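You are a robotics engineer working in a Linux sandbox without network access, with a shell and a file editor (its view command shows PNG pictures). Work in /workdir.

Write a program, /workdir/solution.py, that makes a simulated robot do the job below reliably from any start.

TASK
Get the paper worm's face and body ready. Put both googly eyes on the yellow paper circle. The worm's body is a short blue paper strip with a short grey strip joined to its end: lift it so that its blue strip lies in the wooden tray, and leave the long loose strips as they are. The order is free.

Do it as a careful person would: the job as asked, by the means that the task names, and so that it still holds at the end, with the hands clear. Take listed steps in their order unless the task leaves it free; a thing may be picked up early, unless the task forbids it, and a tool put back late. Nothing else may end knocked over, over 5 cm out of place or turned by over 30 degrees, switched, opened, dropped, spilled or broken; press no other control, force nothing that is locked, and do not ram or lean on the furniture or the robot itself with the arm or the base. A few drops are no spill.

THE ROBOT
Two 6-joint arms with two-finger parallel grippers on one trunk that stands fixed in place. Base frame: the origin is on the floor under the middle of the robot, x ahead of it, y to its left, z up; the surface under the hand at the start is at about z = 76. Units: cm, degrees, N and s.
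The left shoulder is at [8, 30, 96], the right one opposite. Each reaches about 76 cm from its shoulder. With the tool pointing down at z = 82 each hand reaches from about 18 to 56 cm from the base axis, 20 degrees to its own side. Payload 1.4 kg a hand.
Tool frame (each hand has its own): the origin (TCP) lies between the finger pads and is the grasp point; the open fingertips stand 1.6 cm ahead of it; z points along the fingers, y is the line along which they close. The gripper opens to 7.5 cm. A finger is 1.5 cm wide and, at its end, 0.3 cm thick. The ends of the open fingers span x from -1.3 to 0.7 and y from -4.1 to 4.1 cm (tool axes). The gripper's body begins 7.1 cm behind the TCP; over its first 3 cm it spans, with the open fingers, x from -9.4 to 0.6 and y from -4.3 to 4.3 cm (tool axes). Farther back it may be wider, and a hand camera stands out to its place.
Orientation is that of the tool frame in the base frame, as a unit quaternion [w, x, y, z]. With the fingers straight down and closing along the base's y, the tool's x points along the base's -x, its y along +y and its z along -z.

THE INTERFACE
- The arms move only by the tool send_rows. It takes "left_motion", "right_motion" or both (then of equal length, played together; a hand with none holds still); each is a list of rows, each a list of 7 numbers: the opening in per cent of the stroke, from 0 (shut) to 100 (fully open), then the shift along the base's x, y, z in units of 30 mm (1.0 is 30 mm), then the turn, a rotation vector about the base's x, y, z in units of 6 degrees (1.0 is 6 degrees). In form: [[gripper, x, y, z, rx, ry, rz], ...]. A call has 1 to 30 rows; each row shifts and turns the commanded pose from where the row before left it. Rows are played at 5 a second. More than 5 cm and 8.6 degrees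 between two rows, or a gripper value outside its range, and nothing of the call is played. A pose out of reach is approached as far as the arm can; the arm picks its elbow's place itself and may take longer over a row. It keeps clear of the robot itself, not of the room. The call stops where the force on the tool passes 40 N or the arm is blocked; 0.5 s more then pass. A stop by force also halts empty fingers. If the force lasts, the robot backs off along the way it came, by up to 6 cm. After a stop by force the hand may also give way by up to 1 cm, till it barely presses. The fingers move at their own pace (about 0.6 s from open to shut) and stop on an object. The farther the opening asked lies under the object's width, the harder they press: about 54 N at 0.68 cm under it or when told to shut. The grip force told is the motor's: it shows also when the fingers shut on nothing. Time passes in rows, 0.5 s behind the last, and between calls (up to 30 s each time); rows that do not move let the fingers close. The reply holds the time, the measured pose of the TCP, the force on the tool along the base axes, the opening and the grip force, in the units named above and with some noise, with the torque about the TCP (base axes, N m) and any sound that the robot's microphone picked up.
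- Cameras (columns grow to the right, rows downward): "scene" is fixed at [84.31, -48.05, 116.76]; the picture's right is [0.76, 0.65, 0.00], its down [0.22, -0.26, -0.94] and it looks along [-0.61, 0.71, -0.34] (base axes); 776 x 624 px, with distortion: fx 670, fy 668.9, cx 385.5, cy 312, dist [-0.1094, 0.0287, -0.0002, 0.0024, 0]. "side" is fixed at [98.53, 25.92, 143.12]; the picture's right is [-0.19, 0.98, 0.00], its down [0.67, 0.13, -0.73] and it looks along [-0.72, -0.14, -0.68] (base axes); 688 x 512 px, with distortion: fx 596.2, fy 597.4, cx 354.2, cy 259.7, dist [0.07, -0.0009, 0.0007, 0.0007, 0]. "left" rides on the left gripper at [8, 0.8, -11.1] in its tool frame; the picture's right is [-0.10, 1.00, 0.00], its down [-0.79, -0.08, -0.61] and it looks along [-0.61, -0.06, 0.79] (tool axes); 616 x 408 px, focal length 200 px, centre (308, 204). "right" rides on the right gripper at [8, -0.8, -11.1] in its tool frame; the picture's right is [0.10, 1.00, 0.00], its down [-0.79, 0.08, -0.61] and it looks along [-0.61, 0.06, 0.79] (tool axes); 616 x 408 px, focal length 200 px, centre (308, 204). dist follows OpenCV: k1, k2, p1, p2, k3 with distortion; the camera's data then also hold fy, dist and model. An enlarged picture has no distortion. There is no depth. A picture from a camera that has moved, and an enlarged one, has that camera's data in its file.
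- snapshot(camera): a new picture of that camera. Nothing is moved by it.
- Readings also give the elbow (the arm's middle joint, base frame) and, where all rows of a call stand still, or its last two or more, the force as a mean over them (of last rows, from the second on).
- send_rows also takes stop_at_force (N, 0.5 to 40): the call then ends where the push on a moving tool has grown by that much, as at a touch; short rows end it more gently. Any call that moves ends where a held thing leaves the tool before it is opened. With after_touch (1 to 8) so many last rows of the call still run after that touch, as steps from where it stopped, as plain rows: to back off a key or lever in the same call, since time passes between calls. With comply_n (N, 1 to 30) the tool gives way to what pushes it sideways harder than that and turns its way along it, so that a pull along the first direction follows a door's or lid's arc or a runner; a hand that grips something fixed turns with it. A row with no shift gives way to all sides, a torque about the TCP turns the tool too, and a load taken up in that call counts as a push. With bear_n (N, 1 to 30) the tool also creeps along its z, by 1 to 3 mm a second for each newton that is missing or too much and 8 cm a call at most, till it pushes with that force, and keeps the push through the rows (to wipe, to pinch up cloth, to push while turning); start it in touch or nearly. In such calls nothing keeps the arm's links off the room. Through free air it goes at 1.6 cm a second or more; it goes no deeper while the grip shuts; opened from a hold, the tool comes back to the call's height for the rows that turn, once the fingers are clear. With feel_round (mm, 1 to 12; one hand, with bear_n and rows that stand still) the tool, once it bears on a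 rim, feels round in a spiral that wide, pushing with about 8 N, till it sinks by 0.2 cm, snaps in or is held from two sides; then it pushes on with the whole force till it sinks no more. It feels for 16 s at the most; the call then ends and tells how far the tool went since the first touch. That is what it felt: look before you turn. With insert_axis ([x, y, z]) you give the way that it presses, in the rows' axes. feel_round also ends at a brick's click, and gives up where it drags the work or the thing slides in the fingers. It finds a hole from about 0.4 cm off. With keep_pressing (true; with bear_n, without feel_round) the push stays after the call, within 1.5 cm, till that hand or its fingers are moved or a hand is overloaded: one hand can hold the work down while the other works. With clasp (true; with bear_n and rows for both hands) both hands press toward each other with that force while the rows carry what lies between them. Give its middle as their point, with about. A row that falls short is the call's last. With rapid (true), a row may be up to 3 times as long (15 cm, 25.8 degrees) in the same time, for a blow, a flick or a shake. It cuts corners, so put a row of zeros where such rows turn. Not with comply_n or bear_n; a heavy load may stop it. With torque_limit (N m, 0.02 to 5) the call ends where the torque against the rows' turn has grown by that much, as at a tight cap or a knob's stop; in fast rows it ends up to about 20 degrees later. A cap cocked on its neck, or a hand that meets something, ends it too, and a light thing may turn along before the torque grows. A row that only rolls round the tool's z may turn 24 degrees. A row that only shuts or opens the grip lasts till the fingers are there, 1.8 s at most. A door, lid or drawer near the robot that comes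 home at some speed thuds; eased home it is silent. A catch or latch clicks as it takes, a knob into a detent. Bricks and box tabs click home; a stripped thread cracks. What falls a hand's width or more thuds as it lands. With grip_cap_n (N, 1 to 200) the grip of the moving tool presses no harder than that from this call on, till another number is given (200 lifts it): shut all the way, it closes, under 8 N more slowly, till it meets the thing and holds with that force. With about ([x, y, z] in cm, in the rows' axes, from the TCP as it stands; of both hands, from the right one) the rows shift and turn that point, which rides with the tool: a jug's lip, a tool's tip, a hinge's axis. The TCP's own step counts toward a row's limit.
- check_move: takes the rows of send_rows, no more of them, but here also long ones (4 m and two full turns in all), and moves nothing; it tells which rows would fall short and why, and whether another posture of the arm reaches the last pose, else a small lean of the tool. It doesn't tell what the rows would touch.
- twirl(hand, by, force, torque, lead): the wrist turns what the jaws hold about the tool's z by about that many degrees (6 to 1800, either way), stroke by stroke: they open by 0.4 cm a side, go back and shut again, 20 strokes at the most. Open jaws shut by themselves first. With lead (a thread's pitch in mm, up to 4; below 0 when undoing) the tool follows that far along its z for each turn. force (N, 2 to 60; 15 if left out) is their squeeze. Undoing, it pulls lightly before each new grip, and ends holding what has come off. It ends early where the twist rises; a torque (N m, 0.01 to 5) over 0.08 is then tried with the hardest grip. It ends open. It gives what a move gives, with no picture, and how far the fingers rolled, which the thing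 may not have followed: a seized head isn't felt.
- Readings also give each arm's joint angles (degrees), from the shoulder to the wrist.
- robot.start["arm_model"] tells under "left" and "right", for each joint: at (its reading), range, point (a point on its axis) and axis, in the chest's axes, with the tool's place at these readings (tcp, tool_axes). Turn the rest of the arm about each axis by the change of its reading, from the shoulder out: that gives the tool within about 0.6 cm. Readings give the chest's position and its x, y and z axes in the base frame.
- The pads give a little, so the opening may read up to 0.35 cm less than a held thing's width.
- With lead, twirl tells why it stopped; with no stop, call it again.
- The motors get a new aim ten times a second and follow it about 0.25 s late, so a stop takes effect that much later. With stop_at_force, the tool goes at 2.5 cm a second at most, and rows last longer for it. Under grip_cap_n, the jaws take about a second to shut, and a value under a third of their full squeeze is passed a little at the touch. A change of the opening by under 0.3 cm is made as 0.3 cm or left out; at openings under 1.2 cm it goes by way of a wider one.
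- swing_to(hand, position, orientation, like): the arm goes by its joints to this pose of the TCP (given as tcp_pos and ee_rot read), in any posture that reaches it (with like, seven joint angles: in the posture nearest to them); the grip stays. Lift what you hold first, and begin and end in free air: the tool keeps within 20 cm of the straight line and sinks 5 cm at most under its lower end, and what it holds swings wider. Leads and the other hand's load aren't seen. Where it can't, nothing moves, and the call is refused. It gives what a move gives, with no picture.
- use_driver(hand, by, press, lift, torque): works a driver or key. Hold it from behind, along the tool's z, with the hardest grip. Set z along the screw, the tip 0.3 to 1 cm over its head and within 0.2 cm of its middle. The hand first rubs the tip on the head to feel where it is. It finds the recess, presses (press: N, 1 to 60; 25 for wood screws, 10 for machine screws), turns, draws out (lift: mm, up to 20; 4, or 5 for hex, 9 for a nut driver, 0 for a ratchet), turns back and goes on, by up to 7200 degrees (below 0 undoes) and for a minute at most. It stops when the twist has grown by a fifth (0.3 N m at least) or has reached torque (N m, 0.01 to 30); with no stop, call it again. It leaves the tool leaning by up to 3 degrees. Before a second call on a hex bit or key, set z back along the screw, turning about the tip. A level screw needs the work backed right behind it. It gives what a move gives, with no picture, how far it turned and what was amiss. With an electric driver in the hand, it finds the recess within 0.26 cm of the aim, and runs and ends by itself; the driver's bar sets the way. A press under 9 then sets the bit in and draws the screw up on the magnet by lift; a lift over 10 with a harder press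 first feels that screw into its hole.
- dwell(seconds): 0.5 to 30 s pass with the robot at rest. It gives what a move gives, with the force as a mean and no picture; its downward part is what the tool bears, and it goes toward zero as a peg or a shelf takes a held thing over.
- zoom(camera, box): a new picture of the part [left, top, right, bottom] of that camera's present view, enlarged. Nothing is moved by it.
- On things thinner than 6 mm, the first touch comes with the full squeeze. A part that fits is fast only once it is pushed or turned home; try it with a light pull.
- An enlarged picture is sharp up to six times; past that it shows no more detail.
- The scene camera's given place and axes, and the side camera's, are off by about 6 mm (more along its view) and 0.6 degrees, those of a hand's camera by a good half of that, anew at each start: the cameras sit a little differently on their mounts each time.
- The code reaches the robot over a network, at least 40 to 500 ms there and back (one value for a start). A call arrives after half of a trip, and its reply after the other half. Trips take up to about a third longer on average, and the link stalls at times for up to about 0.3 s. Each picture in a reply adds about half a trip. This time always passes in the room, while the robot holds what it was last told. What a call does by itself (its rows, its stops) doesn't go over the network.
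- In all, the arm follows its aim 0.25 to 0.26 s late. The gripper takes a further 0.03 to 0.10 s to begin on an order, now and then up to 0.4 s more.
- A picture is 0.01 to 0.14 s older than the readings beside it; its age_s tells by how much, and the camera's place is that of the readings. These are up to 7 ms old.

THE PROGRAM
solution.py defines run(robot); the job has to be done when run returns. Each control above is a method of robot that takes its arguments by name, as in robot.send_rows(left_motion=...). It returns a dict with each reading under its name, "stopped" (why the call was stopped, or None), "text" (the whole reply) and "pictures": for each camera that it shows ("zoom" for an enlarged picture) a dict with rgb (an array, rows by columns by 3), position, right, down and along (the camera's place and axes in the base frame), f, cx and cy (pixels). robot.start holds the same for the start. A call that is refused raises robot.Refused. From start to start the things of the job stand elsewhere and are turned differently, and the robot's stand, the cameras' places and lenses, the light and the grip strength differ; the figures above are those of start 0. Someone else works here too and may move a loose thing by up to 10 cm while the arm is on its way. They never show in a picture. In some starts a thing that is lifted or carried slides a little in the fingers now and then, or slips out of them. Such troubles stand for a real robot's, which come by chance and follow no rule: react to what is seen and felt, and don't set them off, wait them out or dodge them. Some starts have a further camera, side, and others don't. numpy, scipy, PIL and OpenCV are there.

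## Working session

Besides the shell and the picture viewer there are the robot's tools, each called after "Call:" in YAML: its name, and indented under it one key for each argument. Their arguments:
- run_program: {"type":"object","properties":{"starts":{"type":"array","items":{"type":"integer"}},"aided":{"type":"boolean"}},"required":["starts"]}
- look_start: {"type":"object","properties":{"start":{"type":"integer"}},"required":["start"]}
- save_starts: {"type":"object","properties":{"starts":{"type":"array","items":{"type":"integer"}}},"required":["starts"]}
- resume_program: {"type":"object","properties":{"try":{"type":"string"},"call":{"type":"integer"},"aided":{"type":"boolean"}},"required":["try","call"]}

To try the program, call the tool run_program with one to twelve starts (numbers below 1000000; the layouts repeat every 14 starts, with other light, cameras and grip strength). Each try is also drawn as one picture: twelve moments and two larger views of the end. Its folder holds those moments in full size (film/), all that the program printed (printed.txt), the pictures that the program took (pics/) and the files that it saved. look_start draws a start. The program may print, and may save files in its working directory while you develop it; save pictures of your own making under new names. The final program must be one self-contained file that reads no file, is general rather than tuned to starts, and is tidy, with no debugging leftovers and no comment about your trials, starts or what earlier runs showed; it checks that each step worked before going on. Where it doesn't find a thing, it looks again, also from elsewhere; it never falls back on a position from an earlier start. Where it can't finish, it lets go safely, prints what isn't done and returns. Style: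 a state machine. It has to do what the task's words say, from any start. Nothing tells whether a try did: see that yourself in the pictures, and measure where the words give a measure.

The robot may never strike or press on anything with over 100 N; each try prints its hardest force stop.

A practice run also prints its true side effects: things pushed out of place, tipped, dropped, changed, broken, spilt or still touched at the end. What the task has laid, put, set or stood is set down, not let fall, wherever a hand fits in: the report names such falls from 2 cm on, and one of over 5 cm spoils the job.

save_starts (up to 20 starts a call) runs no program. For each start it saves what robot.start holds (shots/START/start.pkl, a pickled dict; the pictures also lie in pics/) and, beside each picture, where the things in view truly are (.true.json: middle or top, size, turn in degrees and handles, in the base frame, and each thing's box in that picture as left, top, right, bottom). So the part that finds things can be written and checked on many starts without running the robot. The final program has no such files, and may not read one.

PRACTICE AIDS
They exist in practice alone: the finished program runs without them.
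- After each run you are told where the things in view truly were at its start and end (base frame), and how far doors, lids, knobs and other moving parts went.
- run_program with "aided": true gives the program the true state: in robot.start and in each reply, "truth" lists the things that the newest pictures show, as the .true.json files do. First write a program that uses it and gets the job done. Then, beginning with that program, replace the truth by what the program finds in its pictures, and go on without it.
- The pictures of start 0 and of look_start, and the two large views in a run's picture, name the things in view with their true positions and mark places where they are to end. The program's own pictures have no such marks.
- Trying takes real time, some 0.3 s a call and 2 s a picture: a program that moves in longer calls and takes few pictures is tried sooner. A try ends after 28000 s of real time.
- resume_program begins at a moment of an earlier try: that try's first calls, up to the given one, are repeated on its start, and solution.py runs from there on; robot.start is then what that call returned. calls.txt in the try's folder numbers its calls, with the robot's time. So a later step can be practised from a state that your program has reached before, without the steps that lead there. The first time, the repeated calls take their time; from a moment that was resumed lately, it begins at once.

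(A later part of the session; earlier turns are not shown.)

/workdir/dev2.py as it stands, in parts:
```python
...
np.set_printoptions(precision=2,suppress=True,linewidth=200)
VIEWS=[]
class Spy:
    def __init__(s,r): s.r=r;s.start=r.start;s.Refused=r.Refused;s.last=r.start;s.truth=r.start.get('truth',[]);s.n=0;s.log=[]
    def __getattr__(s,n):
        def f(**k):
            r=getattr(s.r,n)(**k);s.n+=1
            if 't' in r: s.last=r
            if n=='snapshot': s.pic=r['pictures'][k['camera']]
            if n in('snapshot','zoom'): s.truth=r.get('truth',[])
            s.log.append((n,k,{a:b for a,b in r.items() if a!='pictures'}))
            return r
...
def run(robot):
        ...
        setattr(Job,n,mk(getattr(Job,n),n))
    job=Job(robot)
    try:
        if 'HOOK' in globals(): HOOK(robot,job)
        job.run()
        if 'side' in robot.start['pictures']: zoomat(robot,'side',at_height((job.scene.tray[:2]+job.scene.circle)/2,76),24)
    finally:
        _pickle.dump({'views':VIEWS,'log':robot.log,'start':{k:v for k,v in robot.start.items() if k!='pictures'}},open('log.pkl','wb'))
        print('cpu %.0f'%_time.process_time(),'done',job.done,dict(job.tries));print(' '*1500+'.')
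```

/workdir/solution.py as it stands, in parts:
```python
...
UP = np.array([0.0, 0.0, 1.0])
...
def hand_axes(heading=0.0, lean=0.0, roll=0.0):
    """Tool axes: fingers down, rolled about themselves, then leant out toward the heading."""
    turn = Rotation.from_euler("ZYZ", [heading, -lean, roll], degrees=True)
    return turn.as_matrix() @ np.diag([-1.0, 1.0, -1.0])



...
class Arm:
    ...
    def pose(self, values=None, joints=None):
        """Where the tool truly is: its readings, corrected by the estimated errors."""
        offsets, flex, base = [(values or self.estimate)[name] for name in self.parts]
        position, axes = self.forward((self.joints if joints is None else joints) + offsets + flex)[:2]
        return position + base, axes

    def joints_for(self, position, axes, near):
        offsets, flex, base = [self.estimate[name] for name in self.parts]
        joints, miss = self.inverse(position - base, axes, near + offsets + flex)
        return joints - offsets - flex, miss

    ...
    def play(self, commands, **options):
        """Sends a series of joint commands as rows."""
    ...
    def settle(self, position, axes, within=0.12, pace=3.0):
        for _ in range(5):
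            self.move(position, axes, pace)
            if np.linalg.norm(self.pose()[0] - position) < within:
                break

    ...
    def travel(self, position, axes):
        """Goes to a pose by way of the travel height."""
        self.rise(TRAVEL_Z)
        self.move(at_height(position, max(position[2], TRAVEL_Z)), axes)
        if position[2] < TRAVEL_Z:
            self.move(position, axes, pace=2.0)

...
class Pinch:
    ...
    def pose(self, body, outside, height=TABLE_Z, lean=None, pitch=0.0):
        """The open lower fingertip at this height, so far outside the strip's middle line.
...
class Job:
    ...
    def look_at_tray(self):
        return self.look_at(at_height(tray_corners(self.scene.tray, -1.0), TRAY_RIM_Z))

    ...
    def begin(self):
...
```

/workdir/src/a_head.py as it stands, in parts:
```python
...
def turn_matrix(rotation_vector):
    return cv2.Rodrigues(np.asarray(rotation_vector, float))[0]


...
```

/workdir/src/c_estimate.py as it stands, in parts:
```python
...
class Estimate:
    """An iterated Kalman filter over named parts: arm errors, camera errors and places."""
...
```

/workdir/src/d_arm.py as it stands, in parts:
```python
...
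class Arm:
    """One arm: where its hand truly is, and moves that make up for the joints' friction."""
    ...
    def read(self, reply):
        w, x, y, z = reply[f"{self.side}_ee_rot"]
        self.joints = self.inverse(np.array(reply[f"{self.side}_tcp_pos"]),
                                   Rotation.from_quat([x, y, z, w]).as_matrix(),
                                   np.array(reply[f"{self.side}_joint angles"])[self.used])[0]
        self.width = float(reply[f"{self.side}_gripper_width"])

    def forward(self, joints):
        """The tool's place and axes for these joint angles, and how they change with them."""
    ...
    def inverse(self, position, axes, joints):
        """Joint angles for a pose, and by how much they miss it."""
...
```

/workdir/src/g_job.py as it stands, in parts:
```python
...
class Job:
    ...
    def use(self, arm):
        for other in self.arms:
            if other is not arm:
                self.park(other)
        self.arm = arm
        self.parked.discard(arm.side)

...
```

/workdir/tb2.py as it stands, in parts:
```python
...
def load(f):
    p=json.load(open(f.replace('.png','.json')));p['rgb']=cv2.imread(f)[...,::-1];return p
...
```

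Call:
run_program:
  starts: [9,0,11]
  aided: true

```text
start 9: the program ran to its end; ended at 139 s after 85 calls; force stops 0; side effects: none; picture: runs/015_start9/film.png
truly, at the start (base frame, cm): googly eye middle [24.0, 17.0, 76.2], turned -90.0 degrees; paper circle middle [33.0, 13.0, 76.0], its own corners [[31.1, 14.9, 76.0], [31.1, 11.1, 76.0], [34.9, 11.1, 76.0], [34.9, 14.9, 76.0]], 100% lying open; googly eye middle [24.0, 9.0, 76.2], turned -90.0 degrees; folded paper strip middle [54.4, 26.8, 76.4], its own corners [[43.7, 24.1, 76.0], [58.9, 26.1, 76.2], [62.1, 29.5, 76.3], [43.6, 26.8, 76.1]], 94% lying open; wooden tray top [32.9, 28.4, 76.5], turned -84.0 degrees; wooden tray middle [32.9, 28.4, 77.2], turned -84.0 degrees; glue cap middle [54.0, -7.0, 83.4], turned -90.0 degrees; glue stick middle [54.0, -7.0, 80.3], turned -90.0 degrees; glue stick knob middle [54.0, -7.0, 76.6], turned to -0.0 degrees (shut 0.0, open 360.0); paper strip middle [58.7, 10.4, 76.1], its own corners [[68.0, 22.2, 76.1], [47.8, 0.4, 76.1], [49.6, -1.4, 76.1], [69.8, 20.5, 76.1]], 100% lying open; paper slip middle [46.5, -27.0, 76.0], its own corners [[42.4, -22.0, 76.0], [43.2, -32.5, 76.0], [50.6, -32.0, 76.0], [49.8, -21.5, 76.0]], 100% lying open; paper strip middle [63.6, 8.4, 76.1], its own corners [[71.6, 21.1, 76.3], [53.6, -2.6, 76.2], [55.6, -4.2, 76.1], [73.7, 19.4, 76.0]], 100% lying open; pen cap middle [44.7, 60.5, 76.6], turned -171.0 degrees; jar cap middle [66.3, 6.4, 79.4], turned -90.0 degrees; jar cap middle [67.1, 3.4, 79.4], turned -90.0 degrees; paper strip middle [58.8, 40.9, 76.1], its own corners [[73.7, 39.6, 76.2], [44.4, 44.6, 76.2], [44.0, 41.9, 76.1], [73.2, 37.1, 76.1]], 100% lying open
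truly, at the end (base frame, cm): googly eye middle [32.1, 13.6, 76.2], turned -50.0 degrees; paper circle middle [33.0, 13.0, 76.0], its own corners [[31.1, 14.9, 76.0], [31.1, 11.1, 76.0], [34.9, 11.1, 76.0], [34.9, 14.9, 76.0]], 100% lying open; googly eye middle [34.0, 12.4, 76.2], turned -40.0 degrees; folded paper strip middle [34.0, 26.3, 77.4], its own corners [[26.5, 34.3, 76.5], [35.8, 22.0, 77.2], [40.1, 20.8, 78.4], [28.9, 35.8, 76.6]], 96% lying open; wooden tray top [32.9, 28.4, 76.5], turned -84.0 degrees; wooden tray middle [32.9, 28.4, 77.2], turned -84.0 degrees; folded paper strip middle [43.3, 24.0, 77.9], its own corners [[50.2, 28.2, 76.8], [35.5, 22.1, 77.1], [40.0, 21.1, 78.3], [53.7, 26.2, 76.1]], 94% lying open; paper slip middle [46.5, -27.0, 76.0], its own corners [[42.4, -22.0, 76.0], [43.2, -32.5, 76.0], [50.6, -32.0, 76.0], [49.8, -21.5, 76.0]], 100% lying open; wooden disc middle [48.0, -38.0, 76.3], turned -90.0 degrees
truly, parts that move: glue stick knob turns from 0 (shut) to 360 (open) degrees: -0 at the start, -0 to -0 on the way, -0 at the end
left dz 0.11 xy [-0.1   0.05] at [23.84  8.92 77.6 ]
 68 109.2   look left ['circle'] eyes [[-0.9, 0.6, 0.2], [-9.0, -4.0, 0.2]] C err [-0.09  0.03]
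            eyes seen [array([-0.89,  0.6 ]), array([-9.12, -4.15])]
 69 112.7   opening 0.0 -> 1.43 6.9
 70 114.7 PLACE_EYE
 72 119.2   look left ['circle'] eyes [[-0.9, 0.6, 0.2], [1.2, -0.9, 1.7]] C err [-0.09  0.04]
 76 125.2   touch left dz 0.36 xy [-0.18 -0.02] at [33.85 12.41 77.6 ]
 77 127.1   opening 2.4 -> 2.44 0.0
 78 129.4 INSPECT_FACE
 81 132.1   look left ['circle'] eyes [[-0.9, 0.6, 0.2], [1.0, -0.6, 0.2]] C err [-0.09  0.05]
            eyes seen [array([-0.94,  0.59]), array([ 1.  , -0.65])]
 81 132.1 INSPECT_BODY
 83 135.8   look left ['circle', 'tray'] strip [[-6.5, -5.7, 76.5], [6.7, 2.2, 77.2], [8.3, 6.4, 78.4], [-7.8, -3.2, 76.6]] z77.4 0.96
            body seen [ 32.93  27.63 -52.91] in tray [-0.95 -0.07] -149 joint z 78.9 over -0.41
 83 135.8 FINISH
cpu 4 done {'eyes', 'body'} {'body': 3, 'slides': 0, 'eyes': 3}
                                                                                                                                                                                                                                                                                                                                                                                                                                                                                                                                                                                                                                                                                                                                                                                                                                                                                                                                                                                                                                                                                                                                                                                                                                                                                                                                                                                                                                                                                                                                                            .

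start 0: the program ran to its end; ended at 155 s after 94 calls; force stops 0; side effects: none; picture: runs/015_start0/film.png
truly, at the start (base frame, cm): googly eye middle [34.0, 2.0, 76.2], turned -90.0 degrees; paper circle middle [43.0, -2.0, 76.0], its own corners [[41.1, -0.1, 76.0], [41.1, -3.9, 76.0], [44.9, -3.9, 76.0], [44.9, -0.1, 76.0]], 100% lying open; googly eye middle [34.0, -6.0, 76.2], turned -90.0 degrees; folded paper strip middle [64.4, 11.8, 76.4], its own corners [[53.7, 9.1, 76.0], [68.9, 11.1, 76.2], [72.1, 14.5, 76.3], [53.6, 11.8, 76.1]], 94% lying open; wooden tray top [34.0, 26.2, 76.5], turned 87.0 degrees; wooden tray middle [34.0, 26.2, 77.2], turned 87.0 degrees; pen cap middle [54.7, 45.5, 76.6], turned -171.0 degrees; felt pen middle [53.8, 50.9, 76.6], turned -171.0 degrees; paper strip middle [68.6, 33.2, 76.1], its own corners [[83.0, 36.2, 76.1], [53.7, 32.5, 76.1], [54.2, 29.9, 76.3], [83.6, 33.6, 76.0]], 100% lying open; paper strip middle [69.2, 32.2, 76.1], its own corners [[84.0, 33.1, 76.1], [54.3, 33.5, 76.2], [54.3, 31.0, 76.2], [84.1, 30.9, 76.1]], 100% lying open; paper strip middle [68.8, 25.9, 76.1], its own corners [[83.7, 24.6, 76.2], [54.4, 29.6, 76.2], [53.9, 26.9, 76.1], [83.2, 22.1, 76.1]], 100% lying open; paper strip middle [68.6, 35.0, 76.1], its own corners [[82.4, 39.8, 76.1], [54.0, 32.7, 76.1], [54.7, 30.2, 76.0], [83.1, 37.2, 76.1]], 100% lying open; paper strip middle [69.1, 26.8, 76.1], its own corners [[84.0, 27.8, 76.3], [54.3, 28.1, 76.1], [54.3, 25.5, 76.1], [84.0, 25.6, 76.2]], 100% lying open; paper strip middle [69.2, 29.6, 76.0], its own corners [[84.1, 30.7, 76.1], [54.3, 30.9, 76.1], [54.3, 28.3, 76.1], [84.0, 28.1, 76.1]], 100% lying open; peg's sprung half middle [64.2, 48.4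, 77.1], turned to -0.0 degrees (shut 0.0, open 14.0); clothes peg middle [64.0, 49.0, 76.4], turned -70.0 degrees
truly, at the end (base frame, cm): googly eye middle [43.3, -3.4, 76.2], turned -90.0 degrees; paper circle middle [42.5, -2.3, 76.0], its own corners [[40.7, -0.3, 76.0], [40.4, -4.1, 76.0], [44.2, -4.4, 76.0], [44.5, -0.6, 76.0]], 100% lying open; googly eye middle [41.9, -1.5, 76.2], turned -83.0 degrees; folded paper strip middle [35.1, 27.6, 77.2], its own corners [[31.0, 17.3, 76.5], [38.3, 31.1, 76.7], [37.5, 35.3, 78.3], [28.7, 18.8, 76.6]], 96% lying open; wooden tray top [34.0, 26.2, 76.5], turned 87.0 degrees; folded paper strip middle [33.4, 37.0, 77.8], its own corners [[26.8, 41.6, 76.9], [38.3, 30.8, 76.6], [37.3, 35.1, 78.2], [27.3, 45.6, 76.1]], 93% lying open; wooden tray middle [34.0, 26.2, 77.2], turned 87.0 degrees
truly, parts that move: peg's sprung half turns from 0 (shut) to 14 (open) degrees: -0 at the start, -0 to -0 on the way, -0 at the end; glue stick knob turns from 0 (shut) to 360 (open) degrees: -0 at the start, -0 to -0 on the way, -0 at the end
een [array([-8.91,  4.41])]
 71 119.3   touch left dz -0.01 xy [0.09 0.07] at [33.76  2.51 77.6 ]
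 72 119.3   look left ['circle'] eyes [[-8.5, 4.3, 0.2], [-0.6, 0.8, 0.2]] C err [0.3 0.3]
            eyes seen [array([-8.84,  4.49])]
 73 123.0   opening 0.0 -> 1.41 11.3
 74 125.0 PLACE_EYE
 76 128.0   look left ['circle'] eyes [[0.7, -1.1, 1.4], [-0.6, 0.8, 0.2]] C err [0.29 0.29]
 83 137.5   touch left dz 0.57 xy [ 0.05 -0.15] at [43.23 -2.93 77.6 ]
 84 139.9   opening 2.4 -> 2.41 0.1
 85 142.3 INSPECT_FACE
 89 146.1   look left ['circle'] eyes [[0.8, -1.1, 0.2], [-0.6, 0.8, 0.2]] C err [0.28 0.29]
            eyes seen [array([-0.65,  0.87]), array([ 0.84, -1.17])]
 89 146.1 INSPECT_BODY
 92 151.7   look left ['tray'] strip [[-9.0, 2.5, 76.5], [5.1, -4.0, 76.7], [9.3, -3.0, 78.3], [-7.7, 4.9, 76.6]] z77.2 0.96
            body seen [34.34 26.58 62.34] in tray [ 0.14 -0.38] -25 joint z 77.8 over -0.28
 92 151.7 FINISH
cpu 4 done {'eyes', 'body'} {'body': 3, 'slides': 0, 'eyes': 3}
                                                                                                                                                                                                                                                                                                                                                                                                                                                                                                                                                                                                                                                                                                                                                                                                                                                                                                                                                                                                                                                                                                                                                                                                                                                                                                                                                                                                                                                                                                                                                            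.

start 11: the program ran to its end; ended at 226 s after 130 calls; force stops 0; side effects: none; picture: runs/015_start11/film.png
truly, at the start (base frame, cm): googly eye middle [39.0, 7.0, 76.2], turned -90.0 degrees; paper circle middle [48.0, 3.0, 76.0], its own corners [[46.1, 4.9, 76.0], [46.1, 1.1, 76.0], [49.9, 1.1, 76.0], [49.9, 4.9, 76.0]], 100% lying open; googly eye middle [39.0, -1.0, 76.2], turned -90.0 degrees; folded paper strip middle [69.4, 16.8, 76.4], its own corners [[58.7, 14.1, 76.0], [73.9, 16.1, 76.2], [77.1, 19.4, 76.3], [58.6, 16.8, 76.1]], 94% lying open; wooden tray top [47.0, 20.9, 76.5], turned 101.0 degrees; wooden tray middle [47.0, 20.9, 77.2], turned 101.0 degrees; pen cap middle [59.7, 50.5, 76.6], turned -171.0 degrees; felt pen middle [58.8, 55.9, 76.6], turned -171.0 degrees; paper strip middle [73.8, 30.9, 76.1], its own corners [[88.7, 29.6, 76.2], [59.4, 34.6, 76.2], [59.0, 31.9, 76.1], [88.2, 27.1, 76.1]], 100% lying open; paper strip middle [74.1, 31.8, 76.1], its own corners [[89.0, 32.8, 76.3], [59.3, 33.1, 76.1], [59.3, 30.5, 76.1], [89.0, 30.6, 76.2]], 100% lying open; paper strip middle [74.2, 34.6, 76.0], its own corners [[89.1, 35.7, 76.1], [59.3, 35.9, 76.1], [59.3, 33.3, 76.1], [89.0, 33.1, 76.1]], 100% lying open; paper strip middle [74.2, 37.2, 76.1], its own corners [[89.0, 38.1, 76.1], [59.3, 38.5, 76.2], [59.3, 36.0, 76.2], [89.1, 35.9, 76.1]], 100% lying open; paper strip middle [73.6, 38.2, 76.1], its own corners [[88.0, 41.2, 76.1], [58.7, 37.5, 76.1], [59.2, 34.9, 76.3], [88.6, 38.6, 76.0]], 100% lying open; paper strip middle [73.6, 40.0, 76.1], its own corners [[87.5, 44.8, 76.1], [59.0, 37.7, 76.1], [59.7, 35.2, 76.0], [88.1, 42.2, 76.1]], 100% lying open; folded paper strip middle [76.0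, 23.8, 76.5], its own corners [[75.7, 32.1, 76.3], [73.8, 15.9, 76.2], [76.8, 19.5, 76.3], [79.1, 34.4, 76.1]], 94% lying open; peg's sprung half middle [69.2, 53.4, 77.1], turned to -0.0 degrees (shut 0.0, open 14.0)
truly, at the end (base frame, cm): googly eye middle [47.8, 3.2, 76.2], turned -70.0 degrees; paper circle middle [48.5, 2.7, 76.0], its own corners [[46.6, 4.7, 76.0], [46.6, 0.8, 76.0], [50.4, 0.8, 76.0], [50.4, 4.6, 76.0]], 100% lying open; googly eye middle [49.3, 2.0, 76.2], turned -77.0 degrees; folded paper strip middle [47.5, 22.3, 77.1], its own corners [[46.5, 11.3, 76.5], [49.6, 26.6, 76.8], [47.5, 30.4, 78.3], [43.9, 12.1, 76.6]], 95% lying open; wooden tray top [47.0, 20.9, 76.5], turned 101.0 degrees; folded paper strip middle [43.1, 30.8, 77.8], its own corners [[35.4, 33.3, 76.8], [49.7, 26.4, 76.6], [47.4, 30.2, 78.2], [34.7, 37.3, 76.1]], 91% lying open; wooden tray middle [47.0, 20.9, 77.2], turned 101.0 degrees
truly, parts that move: peg's sprung half turns from 0 (shut) to 14 (open) degrees: -0 at the start, -0 to -0 on the way, -0 at the end; glue stick knob turns from 0 (shut) to 360 (open) degrees: -0 at the start, -0 to -0 on the way, -0 at the end
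   touch left dz 0.34 xy [ 0.07 -0.01] at [38.7  -0.73 77.59]
108 183.5   look left ['circle'] eyes [[-0.7, 0.5, 0.2], [-9.2, -3.9, 0.2]] C err [0.04 0.07]
            eyes seen [array([-9.27, -3.91]), array([-0.7 ,  0.61])]
109 187.3   opening 0.0 -> 1.4 13.4
110 188.8 PLACE_EYE
112 191.9   look left ['circle'] eyes [[-0.7, 0.5, 0.2], [1.1, -1.0, 1.5]] C err [0.04 0.09]
119 202.3   touch left dz 1.16 xy [ 0.29 -0.28] at [48.92  2.32 77.59]
120 205.2   opening 2.4 -> 2.4 0.1
121 207.6 INSPECT_FACE
125 214.0   look left ['circle'] eyes [[-0.7, 0.5, 0.2], [0.8, -0.7, 0.2]] C err [-0.26  0.28]
            eyes seen [array([-0.72,  0.48]), array([ 0.87, -0.78])]
125 214.0 INSPECT_BODY
128 221.1   look left ['circle', 'tray'] strip [[-9.3, 2.3, 76.5], [5.1, -3.6, 76.8], [9.2, -2.3, 78.3], [-8.0, 4.7, 76.6]] z77.1 0.95
            body seen [47.18 21.22 79.13] in tray [ 0.04 -0.16] -22 joint z 78.0 over -0.20
128 221.1 FINISH
cpu 6 done {'eyes', 'body'} {'body': 5, 'slides': 0, 'eyes': 3}
                                                                                                                                                                                                                                                                                                                                                                                                                                                                                                                                                                                                                                                                                                                                                                                                                                                                                                                                                                                                                                                                                                                                                                                                                                                                                                                                                                                                                                                          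                                                                                                  .
```

```bash
cd /workdir && python - <<'E'
s=open('dev2.py').read()
s=s.replace("VIEWS=[]\n","VIEWS=[]\n_print=print\ndef print(*a):\n    with open('dev.txt','a') as f: _print(*a,file=f)\n")
s=s.replace(";print(' '*1500+'.')","")
open('dev2.py','w').write(s)
E
for s in 9 0; do grep -E 'touch|Setback|lay |strip .* 0\.[0-8]|opening 0' runs/015_start$s/printed.txt | cut -c1-150; echo; done;  sed -n '4,48p' runs/015_start11/printed.txt | cut -c1-150
```

```text
            lay left 1 24 65 goal [ 32.96  28.5  302.95] slant 27
            lay left 1 24 65 goal [ 32.78  28.53 303.05] slant 27
 15  27.0   touch left dz 0.56 xy [ 0.13 -0.1 ] at [54.91 30.52 77.95]
 21  35.5   opening 0.0 -> 0.15 10.3
            lay left 1 24 65 goal [ 32.72  28.54 303.09] slant 27
 24  43.2   look left ['tray'] strip [[-7.2, -3.1, 80.5], [6.1, 3.4, 81.3], [6.8, 7.9, 81.4], [-8.1, -1.1, 82.2]] z82.3 0.78
 40  69.9   touch left dz -0.11 xy [-0.11 -0.03] at [23.89 17.16 77.6 ]
 42  73.5   opening 0.0 -> 1.41 7.3
 54  91.8   touch left dz 0.24 xy [-0.35  0.08] at [31.97 13.61 77.6 ]
 67 109.2   touch left dz 0.11 xy [-0.1   0.05] at [23.84  8.92 77.6 ]
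 69 112.7   opening 0.0 -> 1.43 6.9
 76 125.2   touch left dz 0.36 xy [-0.18 -0.02] at [33.85 12.41 77.6 ]

            lay left 1 24 65 goal [34.01 26.47 60.51] slant -27
            lay left 1 24 65 goal [34.01 26.47 60.51] slant -27
 16  26.1   touch left dz 0.19 xy [ 0.11 -0.09] at [64.26 15.11 77.95]
 22  35.3   opening 0.0 -> 0.15 11.3
            lay left 1 24 65 goal [33.99 26.46 60.52] slant -27
 25  44.0   look left ['tray'] strip [[-7.3, 3.8, 82.0], [5.8, -3.1, 82.2], [10.0, -1.3, 82.9], [-6.3, 5.5, 83.9]] z83.5 0.75
 41  73.0   touch left dz 0.33 xy [-0.13  0.21] at [33.73 -5.91 77.6 ]
 43  76.5   opening 0.0 -> 1.43 7.4
 52  89.2   touch left dz 0.42 xy [-0.1   0.04] at [42.06 -1.12 77.6 ]
 64 110.2   touch left dz 0.10 xy [ 0.14 -0.2 ] at [33.85  2.48 77.6 ]
 71 119.3   touch left dz -0.01 xy [0.09 0.07] at [33.76  2.51 77.6 ]
 73 123.0   opening 0.0 -> 1.41 11.3
 83 137.5   touch left dz 0.57 xy [ 0.05 -0.15] at [43.23 -2.93 77.6 ]

  1   4.5 INSPECT_BODY
  3   6.8   look left ['circle', 'tray'] strip [[-8.9, -10.2, 76.0], [-9.8, -25.5, 76.2], [-7.2, -29.3, 76.3], [-6.2, -10.6, 76.1]] z76.4 0.94
            body seen [68.17 16.62  8.41] in tray [ -8.34 -19.8 ] -92 joint z 76.5 over 22.37
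  3   6.8 PINCH_BODY
            lay left 1 40 65 goal [ 47.16  21.09 307.83] slant 27
  5  10.9   look left [] strip [[-8.9, -10.2, 76.0], [-9.8, -25.5, 76.2], [-7.2, -29.3, 76.3], [-6.2, -10.6, 76.1]] z76.4 0.94
            body seen [68.16 17.2   6.98] in tray [ -7.78 -19.9 ] -94 joint z 76.5 over 22.77
            lay left 1 40 65 goal [ 47.15  21.09 307.84] slant 27
  8  16.4   look left [] strip [[-8.9, -10.2, 76.0], [-9.8, -25.5, 76.2], [-7.2, -29.3, 76.3], [-6.2, -10.6, 76.1]] z76.4 0.94
            followed (array([-0.07,  0.05]), np.float64(0.0))
 14  25.7   touch left dz 0.54 xy [ 0.4 -0.1] at [69.24 20.61 77.95]
 15  25.7   look left [] strip [[-8.9, -10.2, 76.0], [-9.8, -25.5, 76.2], [-7.2, -29.3, 76.3], [-6.2, -10.6, 76.1]] z76.4 0.94
            followed (array([-1.58,  0.19]), np.float64(0.6))
 19  33.7   opening 0.0 -> 0.0 42.4
Setback in pinch_body: the fingers hold no paper
 20  36.4 RECOVER
 21  39.2   opening 2.4 -> 2.4 0.0
 24  43.1   look side ['circle', 'tray'] strip [[-12.4, -9.3, 76.0], [-10.2, -24.5, 76.2], [-6.7, -27.6, 76.3], [-9.6, -9.1, 76.1]] z76.4 0.95
            body seen [67.55 14.68 19.77] in tray [-10.19 -18.9 ] -81 joint z 76.5 over 21.62
 25  43.1   look scene ['circle', 'tray'] strip [[-12.4, -9.3, 76.0], [-10.2, -24.5, 76.2], [-6.7, -27.6, 76.3], [-9.6, -9.1, 76.1]] z76.4 0.95
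            body seen [67.11 14.97 20.66] in tray [ -9.84 -18.52] -80 joint z 76.5 over 21.00
 25  43.1 INSPECT_BODY
 27  48.3   look left ['circle', 'tray'] strip [[-12.4, -9.3, 76.0], [-10.2, -24.5, 76.2], [-6.7, -27.6, 76.3], [-9.6, -9.1, 76.1]] z76.4 0.95
            body seen [67.13 14.82 20.28] in tray [ -9.89 -18.48] -81 joint z 76.5 over 20.87
 27  48.3 PINCH_BODY
            lay left 1 24 65 goal [47.11 21.06 73.83] slant -27
 30  53.7   look left [] strip [[-12.4, -9.3, 76.0], [-10.2, -24.5, 76.2], [-6.7, -27.6, 76.3], [-9.6, -9.1, 76.1]] z76.4 0.95
            body seen [66.72 15.4  17.71] in tray [ -9.24 -18.2 ] -83 joint z 76.5 over 21.09
            lay left 1 24 65 goal [47.11 21.06 73.83] slant -27
 34  59.5   look left [] strip [[-12.4, -9.3, 76.0], [-10.2, -24.5, 76.2], [-6.7, -27.6, 76.3], [-9.6, -9.1, 76.1]] z76.4 0.95
            followed (array([-1.61,  0.17]), np.float64(0.3))
Setback in pinch_body: the body is not where it was
 34  59.5 RECOVER
 36  62.1   look side ['circle', 'tray'] strip [[-12.4, -9.3, 76.0], [-10.2, -24.5, 76.2], [-6.7, -27.6, 76.3], [-9.6, -9.1, 76.1]] z76.4 0.95
            body seen [67.59 14.62 19.72] in tray [-10.21 -18.93] -81 joint z 76.5 over 21.69
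 37  62.1   look scene ['circle', 'tray'] strip [[-12.4, -9.3, 76.0], [-10.2, -24.5, 76.2], [-6.7, -27.6, 76.3], [-9.6, -9.1, 76.1]] z76.4 0.95
            body seen [67.09 14.89 20.56] in tray [ -9.87 -18.49] -80 joint z 76.5 over 21.00
 37  62.1 INSPECT_BODY
 39  67.0   look left ['circle', 'tray'] strip [[-12.4, -9.3, 76.0], [-10.2, -24.5, 76.2], [-6.7, -27.6, 76.3], [-9.6, -9.1, 76.1]] z76.4 0.95
            body seen [67.19 14.82 20.33] in tray [ -9.88 -18.56] -80 joint z 76.5 over 20.80
 39  67.0 PINCH_BODY
            lay left 1 24 65 goal [47.1  21.05 73.81] slant -27
 42  72.3   look left [] strip [[-12.4, -9.3, 76.0], [-10.2, -24.5, 76.2], [-6.7, -27.6, 76.3], [-9.6, -9.1, 76.1]] z76.4 0.95
            body seen [66.97 15.52 17.28] in tray [ -9.17 -18.48] -84 joint z 76.5 over 21.39
            lay left 1 24 65 goal [47.1  21.05 73.82] slant -27
```

```bash
cd /workdir && cat > lg.py <<'E'
import sys,pickle,numpy as np
np.set_printoptions(precision=2,suppress=True,linewidth=200)
d=pickle.load(open(sys.argv[1]+'/log.pkl','rb'));a,b=int(sys.argv[2]),int(sys.argv[3])
side=sys.argv[4] if len(sys.argv)>4 else 'left'
c=np.array(d['start'][side+'_tcp_pos'])
for i,(n,k,r) in enumerate(d['log'],1):
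    if side+'_motion' in k: c=c+3*np.array(k[side+'_motion'])[:,1:4].sum(0)
    if a<=i<=b:
        if 't' in r: print(i,r['t'],len(k.get(side+'_motion',[])),'cmd',c,'at',np.array(r[side+'_tcp_pos']),'F',r[side+'_wrist_force'],'w',r[side+'_gripper_width'],r['stopped'] or '',[f'{x}={r[x]}' for x in r if 'sound' in x or 'heard' in x] or '')
        else: print(i,n,k)
E
python lg.py runs/015_start11 9 20;python lg.py runs/015_start11 110 122
```

```text
9 18.2 2 cmd [68.96 19.58 77.53] at [68.94 19.69 77.83] F [-6.4, -0.2, 2.2] w 2.17  
10 19.5 2 cmd [69.8  20.38 79.27] at [69.32 20.11 78.18] F [3.9, -0.3, -2.8] w 2.17  
11 20.7 2 cmd [69.33 19.67 79.21] at [69.09 19.78 78.21] F [7.3, 0.1, -2.8] w 2.17  
12 22.0 2 cmd [69.21 20.09 78.02] at [69.23 19.99 78.36] F [-2.8, -0.1, 1.5] w 2.17  
13 24.4 8 cmd [69.29 19.83 76.76] at [69.42 19.82 77.73] F [-6.4, -0.5, 3.0] w 2.17  
14 25.7 2 cmd [69.95 19.86 78.87] at [69.62 19.79 78.08] F [-1.4, 0.0, -1.3] w 2.17  
15 snapshot {'camera': 'left'}
16 27.4 2 cmd [69.83 19.85 77.3 ] at [70.05 19.82 78.17] F [-6.2, -0.4, 2.8] w 2.17  
17 29.6 7 cmd [70.51 17.72 78.61] at [70.42 17.9  78.34] F [4.2, 0.2, -1.5] w 2.17  
18 31.1 3 cmd [70.22 17.62 78.66] at [70.07 17.82 77.85] F [6.9, 0.5, -3.2] w 2.17  
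19 33.7 5 cmd [70.22 17.62 78.66] at [69.98 17.82 77.79] F [2.4, 0.3, 0.3] w 0.0  
20 36.4 9 cmd [69.06 18.66 83.78] at [69.02 18.49 82.87] F [4.3, -0.3, -2.8] w 0.0  
110 188.8 3 cmd [38.64 -0.58 79.13] at [38.75 -0.64 78.57] F [2.7, -2.0, -2.4] w 1.4  
111 191.9 11 cmd [49.18  2.27 78.61] at [49.34  2.05 78.93] F [-5.9, 3.3, -0.1] w 1.4  
112 snapshot {'camera': 'left'}
113 193.6 2 cmd [49.    2.23 78.17] at [49.16  2.16 78.25] F [2.3, -2.1, 0.1] w 1.4  
114 194.8 2 cmd [48.5   2.49 77.53] at [48.87  2.28 77.93] F [1.0, 0.2, 0.0] w 1.4  
115 196.1 2 cmd [48.96  2.35 77.93] at [49.06  2.31 78.21] F [-3.1, 1.0, 0.4] w 1.4  
116 197.3 2 cmd [48.58  2.29 77.49] at [48.89  2.32 77.89] F [-3.1, 1.8, 0.4] w 1.4  
117 198.6 2 cmd [48.93  2.22 77.94] at [48.94  2.24 78.06] F [-4.9, 3.6, 0.2] w 1.4  
118 201.0 8 cmd [48.74  2.38 76.25] at [49.27  1.98 77.69] F [0.0, 0.8, 3.0] w 1.4  
119 202.3 2 cmd [49.3   2.   77.86] at [49.28  1.98 78.41] F [-5.6, 3.4, 0.8] w 1.4  
120 205.2 5 cmd [49.3   2.   77.86] at [49.31  2.01 78.44] F [-0.9, 0.7, 0.4] w 2.4  
121 207.6 8 cmd [48.5   2.43 81.53] at [48.48  2.44 80.69] F [4.4, -1.8, -1.8] w 2.4  
122 209.2 3 cmd [48.75  2.26 85.86] at [48.5   2.35 84.67] F [1.2, -1.2, -2.3] w 3.4  
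```

```bash
cd /workdir && cat > fitk.py <<'E'
import sys,pickle,glob
exec(''.join(open(f).read() for f in sorted(glob.glob('src/[a-g]_*.py'))))
np.set_printoptions(precision=2,suppress=True,linewidth=200)
class R: pass
import matplotlib; matplotlib.use('Agg')
E
python - <<'E'
import os;os.chdir('/workdir')
import sys,pickle,glob
exec(''.join(open(f).read() for f in sorted(glob.glob('src/[a-g]_*.py'))))
np.set_printoptions(precision=2,suppress=True,linewidth=200)
class R: pass
ALL={}
for run in ['015_start11','015_start9','015_start0','014_start4','013_start1']:
    s=run.split('start')[1]
    d=pickle.load(open(f'runs/{run}/log.pkl','rb'));r=R();r.start=pickle.load(open(f'shots/{s}/start.pkl','rb'))
    a=Arm(r,'left',Estimate());P,A=a.forward(a.command)[:2];qc=a.command;X=[];Y=[];D=[];Q=[];prev=a.joints;pc=qc
    for n,k,rep in d['log']:
        if 'left_motion' not in k: continue
        for row in k['left_motion']:
            P=P+3*np.array(row[1:4]);A=turn_matrix(np.radians(6*np.array(row[4:])))@A
        a.read(rep);qc=a.inverse(P,A,a.joints)[0]
        p,_,pts,ax=a.forward(a.joints)
        tau=np.cross(ax,p-pts)@np.array(rep['left_wrist_force'])/100+ax@np.array(rep['left_torque'])
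        X.append(np.radians(qc-a.joints));Y.append(-tau);D.append(a.joints-prev);prev=a.joints;Q.append(a.joints)
    X,Y,D=map(np.array,(X,Y,D));ALL[run]=(X,Y,D,np.array(Q))
    fit=[np.polyfit(X[:,j],Y[:,j],1) for j in range(6)]
    print(run,'K',np.array([f[0] for f in fit]),'off',np.array([f[1] for f in fit]),'res',np.array([np.std(Y[:,j]-np.polyval(fit[j],X[:,j])) for j in range(6)]))
    E=np.degrees(X)
    for sg in (1,-1):
        print('   big',sg,np.array([np.median(E[sg*D[:,j]>1.5,j]) for j in range(6)]),np.array([np.std(E[sg*D[:,j]>1.5,j]) for j in range(6)]),' small',np.array([np.median(E[(sg*D[:,j]>.15)&(sg*D[:,j]<1),j]) for j in range(6)]))
pickle.dump(ALL,open('fk.pkl','wb'))
E
rm fitk.py
```

```text
015_start11 K [54.01 24.17 22.14  3.21  8.03  5.23] off [ 0.   -0.08 -0.06 -0.15  0.05 -0.  ] res [0.57 0.72 0.92 0.72 0.52 0.07]
   big 1 [0.07 0.84 0.   0.31 0.27 0.43] [0.14 0.37 0.49 0.41 0.15 0.17]  small [0.03 1.08 0.36 0.28 0.19 0.2 ]
   big -1 [-0.22 -0.8  -0.31 -0.38 -0.48 -0.28] [0.09 0.53 0.66 0.51 0.15 0.16]  small [-0.17 -0.57 -0.37 -0.04 -0.32 -0.08]
015_start9 K [57.83 25.94 70.29  0.35  2.82  3.49] off [ 0.12  0.08 -0.1  -0.03 -0.04 -0.  ] res [0.42 0.55 0.64 0.61 0.29 0.09]
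   big 1 [0.18 0.56 0.26 0.36 0.32 0.37] [0.15 0.27 0.39 0.23 0.11 0.28]  small [-0.01  0.6   0.47 -0.04  0.09  0.05]
   big -1 [-0.27 -0.7  -0.42 -0.38 -0.38 -0.28] [0.11 0.36 0.3  0.58 0.02 0.18]  small [-0.07 -0.68 -0.14 -0.33 -0.14 -0.26]
015_start0 K [45.79 19.35 12.88  4.57 -1.39  0.16] off [ 0.1   0.09  0.09 -0.04 -0.01  0.01] res [0.59 0.85 1.07 0.89 0.4  0.08]
   big 1 [0.13 0.76 0.25 0.41 0.22 0.19] [0.29 0.48 1.63 0.6  0.28 0.17]  small [ 0.11  0.84  0.1   0.16  0.06 -0.06]
   big -1 [-0.34 -0.49 -0.47 -0.05 -0.66 -0.49] [0.22 0.35 1.08 0.93 0.   0.17]  small [-0.17 -0.61 -0.31 -0.1  -0.27 -0.24]
014_start4 K [53.42 45.49 32.18  0.06  4.07  2.76] off [-0.06 -0.02  0.02 -0.08  0.09 -0.02] res [0.66 0.62 0.63 0.46 0.64 0.09]
   big 1 [0.3  0.9  0.08 0.79 0.41 0.36] [0.11 0.26 0.5  0.48 0.13 0.08]  small [0.2  0.85 0.2  0.39 0.05 0.17]
   big -1 [-0.24 -0.97 -0.64 -0.36 -0.35 -0.26] [0.17 0.78 0.47 0.31 0.19 0.25]  small [-0.16 -0.92 -0.62  0.1  -0.3  -0.28]
013_start1 K [15.32 46.39 26.57 -3.38 12.59  4.8 ] off [-0.14 -0.02 -0.22 -0.12  0.12 -0.01] res [0.55 0.54 0.62 0.48 0.51 0.09]
   big 1 [0.12 0.69 0.47 0.33 0.25 0.22] [0.07 0.35 0.31 0.47 0.08 0.19]  small [ 0.    0.54  0.38 -0.04  0.23 -0.01]
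   big -1 [-0.22 -0.98 -0.32 -0.63 -0.41 -0.32] [0.08 0.67 0.81 0.37 0.18 0.22]  small [-0.16 -0.91 -0.15 -0.27 -0.21 -0.26]
```

```bash
cd /workdir && cat > hook_k.py <<'E'

def HOOK(robot,job):
    job.begin();S=job.scene;arm=job.arms[0];job.look_at_tray()
    out=[]
    for P,A,top in ((np.array([52,2,77.95]),hand_axes(-50,65,90),3.1),(np.array([47,2,77.6]),hand_axes(-40,10),3.1),(np.array([23.5,8,77.6]),hand_axes(-50,0),2.1)):
        arm.opening=2.2;arm.travel(P+2*UP,A);arm.settle(P+1*UP,A)
        for d in list(np.arange(0,top,.5))+list(np.arange(top-.6,-1.6,-.5)):
            q=arm.joints_for(P-d*UP,A,arm.joints)[0]
            arm.play([q]*4)
            p,_,pts,ax=arm.forward(arm.joints);rep=robot.last
            tau=np.cross(ax,p-pts)@np.array(rep['left_wrist_force'])/100+ax@np.array(rep['left_torque'])
            print('%.1f'%d,'off',arm.pose()[0]-P,'F',rep['left_wrist_force'],'dq',q-arm.joints,'tau',-tau)
            out.append((q-arm.joints,-tau))
    out=np.array(out)
    print([np.polyfit(np.radians(out[:,0,j]),out[:,1,j],1) for j in range(6)])
    job.done={'body','eyes'}
    job.begin=lambda:job.finish
E
cat src/*.py dev2.py hook_k.py > solution.py
```

```text
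(no output)
```

Call:
run_program:
  starts: [1]

```text
start 1: the program ran to its end; ended at 103 s after 67 calls; force stops 0; side effects: none; picture: runs/016_start1/film.png
truly, at the start (base frame, cm): googly eye middle [29.0, 2.0, 76.2], turned -90.0 degrees; paper circle middle [38.0, -2.0, 76.0], its own corners [[36.1, -0.1, 76.0], [36.1, -3.9, 76.0], [39.9, -3.9, 76.0], [39.9, -0.1, 76.0]], 100% lying open; googly eye middle [29.0, -6.0, 76.2], turned -90.0 degrees; folded paper strip middle [59.4, 11.8, 76.4], its own corners [[48.7, 9.1, 76.0], [63.9, 11.1, 76.2], [67.1, 14.5, 76.3], [48.6, 11.8, 76.1]], 94% lying open; wooden tray top [37.1, 18.4, 76.5], turned -3.0 degrees; wooden tray middle [37.1, 18.4, 77.2], turned -3.0 degrees; glue cap middle [59.0, -22.0, 83.4], turned -90.0 degrees; glue stick middle [59.0, -22.0, 80.3], turned -90.0 degrees; glue stick knob middle [59.0, -22.0, 76.6], turned to -0.0 degrees (shut 0.0, open 360.0); paper strip middle [63.7, -4.6, 76.1], its own corners [[73.0, 7.2, 76.1], [52.8, -14.6, 76.1], [54.6, -16.4, 76.1], [74.8, 5.5, 76.1]], 100% lying open; pen cap middle [49.7, 45.5, 76.6], turned -171.0 degrees; paper strip middle [63.8, 25.9, 76.1], its own corners [[78.7, 24.6, 76.2], [49.4, 29.6, 76.2], [48.9, 26.9, 76.1], [78.2, 22.1, 76.1]], 100% lying open; paper strip middle [64.1, 26.8, 76.1], its own corners [[79.0, 27.8, 76.3], [49.3, 28.1, 76.1], [49.3, 25.5, 76.1], [79.0, 25.6, 76.2]], 100% lying open; folded paper strip middle [66.0, 18.8, 76.5], its own corners [[65.7, 27.1, 76.3], [63.8, 10.9, 76.2], [66.8, 14.5, 76.3], [69.1, 29.4, 76.1]], 94% lying open
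truly, at the end (base frame, cm): googly eye middle [29.0, 2.0, 76.2], turned -90.0 degrees; paper circle middle [38.0, -2.0, 76.0], its own corners [[36.1, -0.1, 76.0], [36.1, -3.9, 76.0], [39.9, -3.9, 76.0], [39.9, -0.1, 76.0]], 100% lying open; googly eye middle [29.0, -6.0, 76.2], turned -90.0 degrees; folded paper strip middle [59.4, 11.8, 76.4], its own corners [[48.7, 9.1, 76.0], [63.9, 11.1, 76.2], [67.1, 14.5, 76.3], [48.6, 11.8, 76.1]], 94% lying open; wooden tray top [37.1, 18.4, 76.5], turned -3.0 degrees; wooden tray middle [37.1, 18.4, 77.2], turned -3.0 degrees; glue cap middle [59.0, -22.0, 83.4], turned -90.0 degrees
truly, parts that move: glue stick knob turns from 0 (shut) to 360 (open) degrees: -0 at the start, -0 to -0 on the way, -0 at the end
```

```bash
cd /workdir && grep -E 'off|array' runs/016_start1/dev.txt | cut -c1-220
```

```text
0.0 off [-0.1  -0.04  0.33] F [-3.0, 2.1, 2.6] dq [-0.09  0.82 -0.33 -0.8  -0.07 -0.18] tau [ 0.11  0.65 -0.45 -0.01  0.39 -0.09]
0.5 off [ 0.09 -0.12  0.32] F [-2.2, 1.0, 3.7] dq [-0.05  1.19 -0.18 -0.62  0.11 -0.19] tau [-0.19  1.41  0.24  0.3   0.44 -0.12]
1.0 off [ 0.25 -0.18  0.26] F [-4.4, 3.0, 4.6] dq [ 0.08  1.34 -0.03 -0.05  0.68 -0.2 ] tau [ 0.16  1.39 -0.37  0.18  0.59 -0.14]
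1.5 off [ 0.3  -0.23  0.19] F [-5.0, 2.8, 6.2] dq [ 0.15  1.57 -0.24  0.9   1.12 -0.23] tau [-0.14  2.15 -0.03  0.45  0.78 -0.14]
2.0 off [ 0.46 -0.29  0.15] F [-5.9, 3.3, 7.3] dq [ 0.26  1.78 -0.07  1.33  1.62 -0.29] tau [-0.14  2.51 -0.05  0.53  0.9  -0.2 ]
2.5 off [ 0.53 -0.33  0.12] F [-4.0, 4.0, 7.2] dq [ 0.31  2.22 -0.29  1.82  1.89 -0.42] tau [ 0.65  2.82  0.5   0.76  0.67 -0.16]
3.0 off [ 0.61 -0.38  0.08] F [-6.6, 4.7, 8.8] dq [ 0.39  2.38 -0.45  2.89  2.33 -0.81] tau [ 0.28  3.15  0.1   0.79  1.01 -0.24]
2.5 off [ 0.62 -0.38  0.12] F [-3.3, 3.7, 4.4] dq [ 0.4   1.48 -0.03  3.37  2.34 -0.81] tau [ 0.75  1.47 -0.12  0.33  0.42 -0.1 ]
2.0 off [ 0.62 -0.37  0.14] F [0.2, 2.3, 1.5] dq [ 0.4   0.65  0.36  3.64  2.29 -0.67] tau [ 1.09  0.68  0.26  0.21 -0.08 -0.04]
1.5 off [ 0.65 -0.39  0.19] F [1.6, 0.3, -0.2] dq [ 0.25  0.21  0.68  3.1   1.67 -0.73] tau [ 0.54  0.22  0.46  0.17 -0.18  0.03]
1.0 off [ 0.66 -0.43  0.24] F [1.9, -0.4, -0.9] dq [ 0.04 -0.22  0.89  2.72  0.92 -0.8 ] tau [ 0.36 -0.03  0.45  0.13 -0.27  0.05]
0.5 off [ 0.53 -0.31  0.29] F [2.1, -1.8, -2.4] dq [ 0.05 -0.38  0.82  1.98  0.68 -0.55] tau [-0.27 -0.71  0.19 -0.08 -0.22  0.07]
0.0 off [ 0.38 -0.18  0.35] F [3.0, -1.0, -3.2] dq [ 0.07 -0.59  0.65  1.55  0.43 -0.52] tau [ 0.46 -1.07  0.09 -0.2  -0.55  0.04]
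-0.5 off [ 0.09 -0.07  0.37] F [2.4, -1.2, -3.8] dq [ 0.02 -0.65  0.31  0.81  0.18 -0.49] tau [ 0.15 -1.43 -0.2  -0.31 -0.42  0.08]
-1.0 off [-0.07  0.    0.56] F [2.5, 0.1, -3.1] dq [ 0.03 -0.78  0.17  0.39  0.17 -0.54] tau [ 0.73 -1.14 -0.12 -0.23 -0.47  0.09]
-1.5 off [ 0.04 -0.01  1.11] F [2.6, -1.0, -2.5] dq [ 0.04 -0.74  0.42  0.08  0.11 -0.35] tau [ 0.26 -0.75  0.21 -0.06 -0.37  0.06]
0.0 off [ 0.2  -0.08  0.27] F [1.6, -2.2, 0.4] dq [ 0.05 -0.54  1.69 -1.08  0.01  0.05] tau [-0.41  0.55  0.73  0.53  0.15 -0.07]
0.5 off [ 0.25 -0.08 -0.02] F [1.1, -0.4, 0.4] dq [ 0.06 -0.14  1.39 -0.96 -0.06 -0.04] tau [ 0.13  0.36  0.38  0.23 -0.05  0.04]
1.0 off [ 0.34 -0.16 -0.18] F [2.2, -1.4, 4.5] dq [ 0.07  0.27  1.37 -1.   -0.03 -0.05] tau [ 0.06  2.61  1.8   0.57  0.09 -0.01]
1.5 off [ 0.35 -0.15 -0.21] F [5.1, -2.6, 4.7] dq [ 0.08  0.63  1.75 -1.74 -0.03 -0.03] tau [ 0.4   3.28  2.76  1.34 -0.06  0.04]
2.0 off [ 0.34 -0.17 -0.23] F [6.9, -3.0, 6.8] dq [ 0.06  1.02  2.1  -2.48 -0.03 -0.06] tau [ 0.73  4.64  3.8   1.77 -0.1   0.09]
2.5 off [ 0.33 -0.16 -0.25] F [0.5, -0.3, 7.3] dq [ 0.09  1.72  1.82 -2.74  0.06  0.  ] tau [-0.02  3.66  1.97  0.14  0.1   0.02]
3.0 off [ 0.33 -0.16 -0.27] F [1.8, -0.9, 7.7] dq [ 0.09  2.15  2.08 -3.44  0.06  0.  ] tau [0.12 4.05 2.42 0.42 0.05 0.03]
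2.5 off [ 0.32 -0.18 -0.25] F [1.7, 0.6, 6.3] dq [ 0.06  1.71  1.84 -2.75  0.06 -0.02] tau [ 0.69  3.15  1.75  0.14 -0.12  0.09]
2.0 off [ 0.31 -0.19 -0.22] F [0.3, 0.2, 5.6] dq [ 0.04  1.3   1.55 -2.06  0.06  0.06] tau [ 0.16  2.64  1.31 -0.09  0.02  0.01]
1.5 off [ 0.32 -0.16 -0.2 ] F [-1.3, 0.5, 3.9] dq [ 0.08  0.94  1.15 -1.29  0.06 -0.01] tau [-0.16  1.59  0.5  -0.4   0.13 -0.05]
1.0 off [ 0.33 -0.14 -0.18] F [-2.7, 2.2, 2.2] dq [ 0.1   0.57  0.76 -0.54  0.06  0.02] tau [ 0.07  0.42 -0.49 -0.87 -0.02  0.05]
0.5 off [ 0.31 -0.17 -0.15] F [3.0, -1.7, 1.7] dq [0.06 0.21 0.38 0.2  0.06 0.08] tau [ 0.16  1.39  1.36  0.78 -0.06  0.03]
0.0 off [ 0.33 -0.13 -0.12] F [0.3, -0.4, 0.5] dq [ 0.11 -0.1  -0.1   0.98  0.07  0.13] tau [-0.08  0.31  0.25  0.1  -0.01  0.  ]
-0.5 off [-0.02  0.09  0.21] F [-3.0, 2.4, -1.1] dq [ 0.06 -0.4   0.11 -0.   -0.03 -0.04] tau [ 0.11 -1.17 -1.33 -0.89 -0.06  0.02]
-1.0 off [-0.07  0.15  0.52] F [-3.3, 1.5, -1.2] dq [ 0.11 -0.76  0.39 -0.25  0.07  0.01] tau [-0.31 -1.18 -1.29 -0.84  0.13 -0.07]
-1.5 off [-0.25  0.25  0.62] F [-1.7, 0.8, -0.2] dq [ 0.09 -0.98 -0.12 -0.    0.06 -0.04] tau [-0.15 -0.41 -0.56 -0.44  0.07 -0.03]
0.0 off [ 0.13 -0.16  0.37] F [-1.5, 0.4, 2.0] dq [ 0.05  0.59  0.25 -0.37  0.09  0.1 ] tau [-0.23  0.29 -0.26 -0.43  0.19 -0.08]
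0.5 off [ 0.19 -0.18 -0.17] F [0.4, -1.2, 1.3] dq [ 0.09  0.47  0.35 -0.34  0.08  0.15] tau [-0.08  0.52  0.62  0.18  0.06 -0.06]
1.0 off [ 0.22 -0.23 -0.4 ] F [0.2, -1.4, 4.0] dq [ 0.05  0.86  0.51 -0.79  0.04  0.11] tau [-0.2   1.35  1.1   0.15  0.16 -0.03]
1.5 off [ 0.18 -0.27 -0.43] F [-2.0, 1.5, 7.3] dq [-0.05  1.58  0.74 -1.75  0.04  0.16] tau [-0.18  1.61  0.1  -0.83  0.17 -0.04]
2.0 off [ 0.17 -0.28 -0.45] F [-1.7, 1.4, 11.1] dq [-0.07  2.35  0.93 -2.7   0.04  0.13] tau [-0.15  2.66  0.7  -0.98  0.19 -0.02]
1.5 off [ 0.2  -0.27 -0.43] F [-0.8, -0.2, 8.2] dq [-0.02  1.57  0.76 -1.75  0.04  0.04] tau [-0.25  2.18  1.02 -0.44  0.18 -0.01]
1.0 off [ 0.19 -0.27 -0.4 ] F [0.0, 0.2, 5.6] dq [-0.03  0.84  0.54 -0.8   0.04  0.02] tau [ 0.05  1.5   0.73 -0.28  0.03 -0.01]
0.5 off [ 0.19 -0.24 -0.37] F [0.3, -0.7, 1.6] dq [0.03 0.09 0.37 0.02 0.09 0.08] tau [-0.06  0.55  0.5   0.08  0.   -0.01]
0.0 off [ 0.17 -0.18 -0.33] F [0.5, -1.0, -2.0] dq [ 0.04 -0.63  0.15  0.81  0.03  0.09] tau [-0.08 -0.34  0.18  0.36  0.01  0.01]
-0.5 off [-0.15  0.19  0.14] F [2.4, -1.0, -1.3] dq [ 0.05 -0.66 -0.16  0.17  0.12  0.12] tau [ 0.32  0.06  0.75  0.61 -0.21  0.1 ]
-1.0 off [-0.22  0.31  0.62] F [-0.5, 0.0, -1.6] dq [ 0.05 -0.57 -0.38  0.14  0.07  0.12] tau [-0.12 -0.48 -0.35  0.01  0.06 -0.01]
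-1.5 off [-0.22  0.28  1.11] F [0.4, 0.3, -1.9] dq [ 0.03 -0.61 -0.33  0.14  0.07  0.1 ] tau [ 0.16 -0.42 -0.18  0.19 -0.11  0.01]
[array([84.6, -0. ]), array([75.72,  0.35]), array([58.28, -0.08]), array([1.68, 0.1 ]), array([12.39, -0.  ]), array([ 2.22, -0.01])]
```

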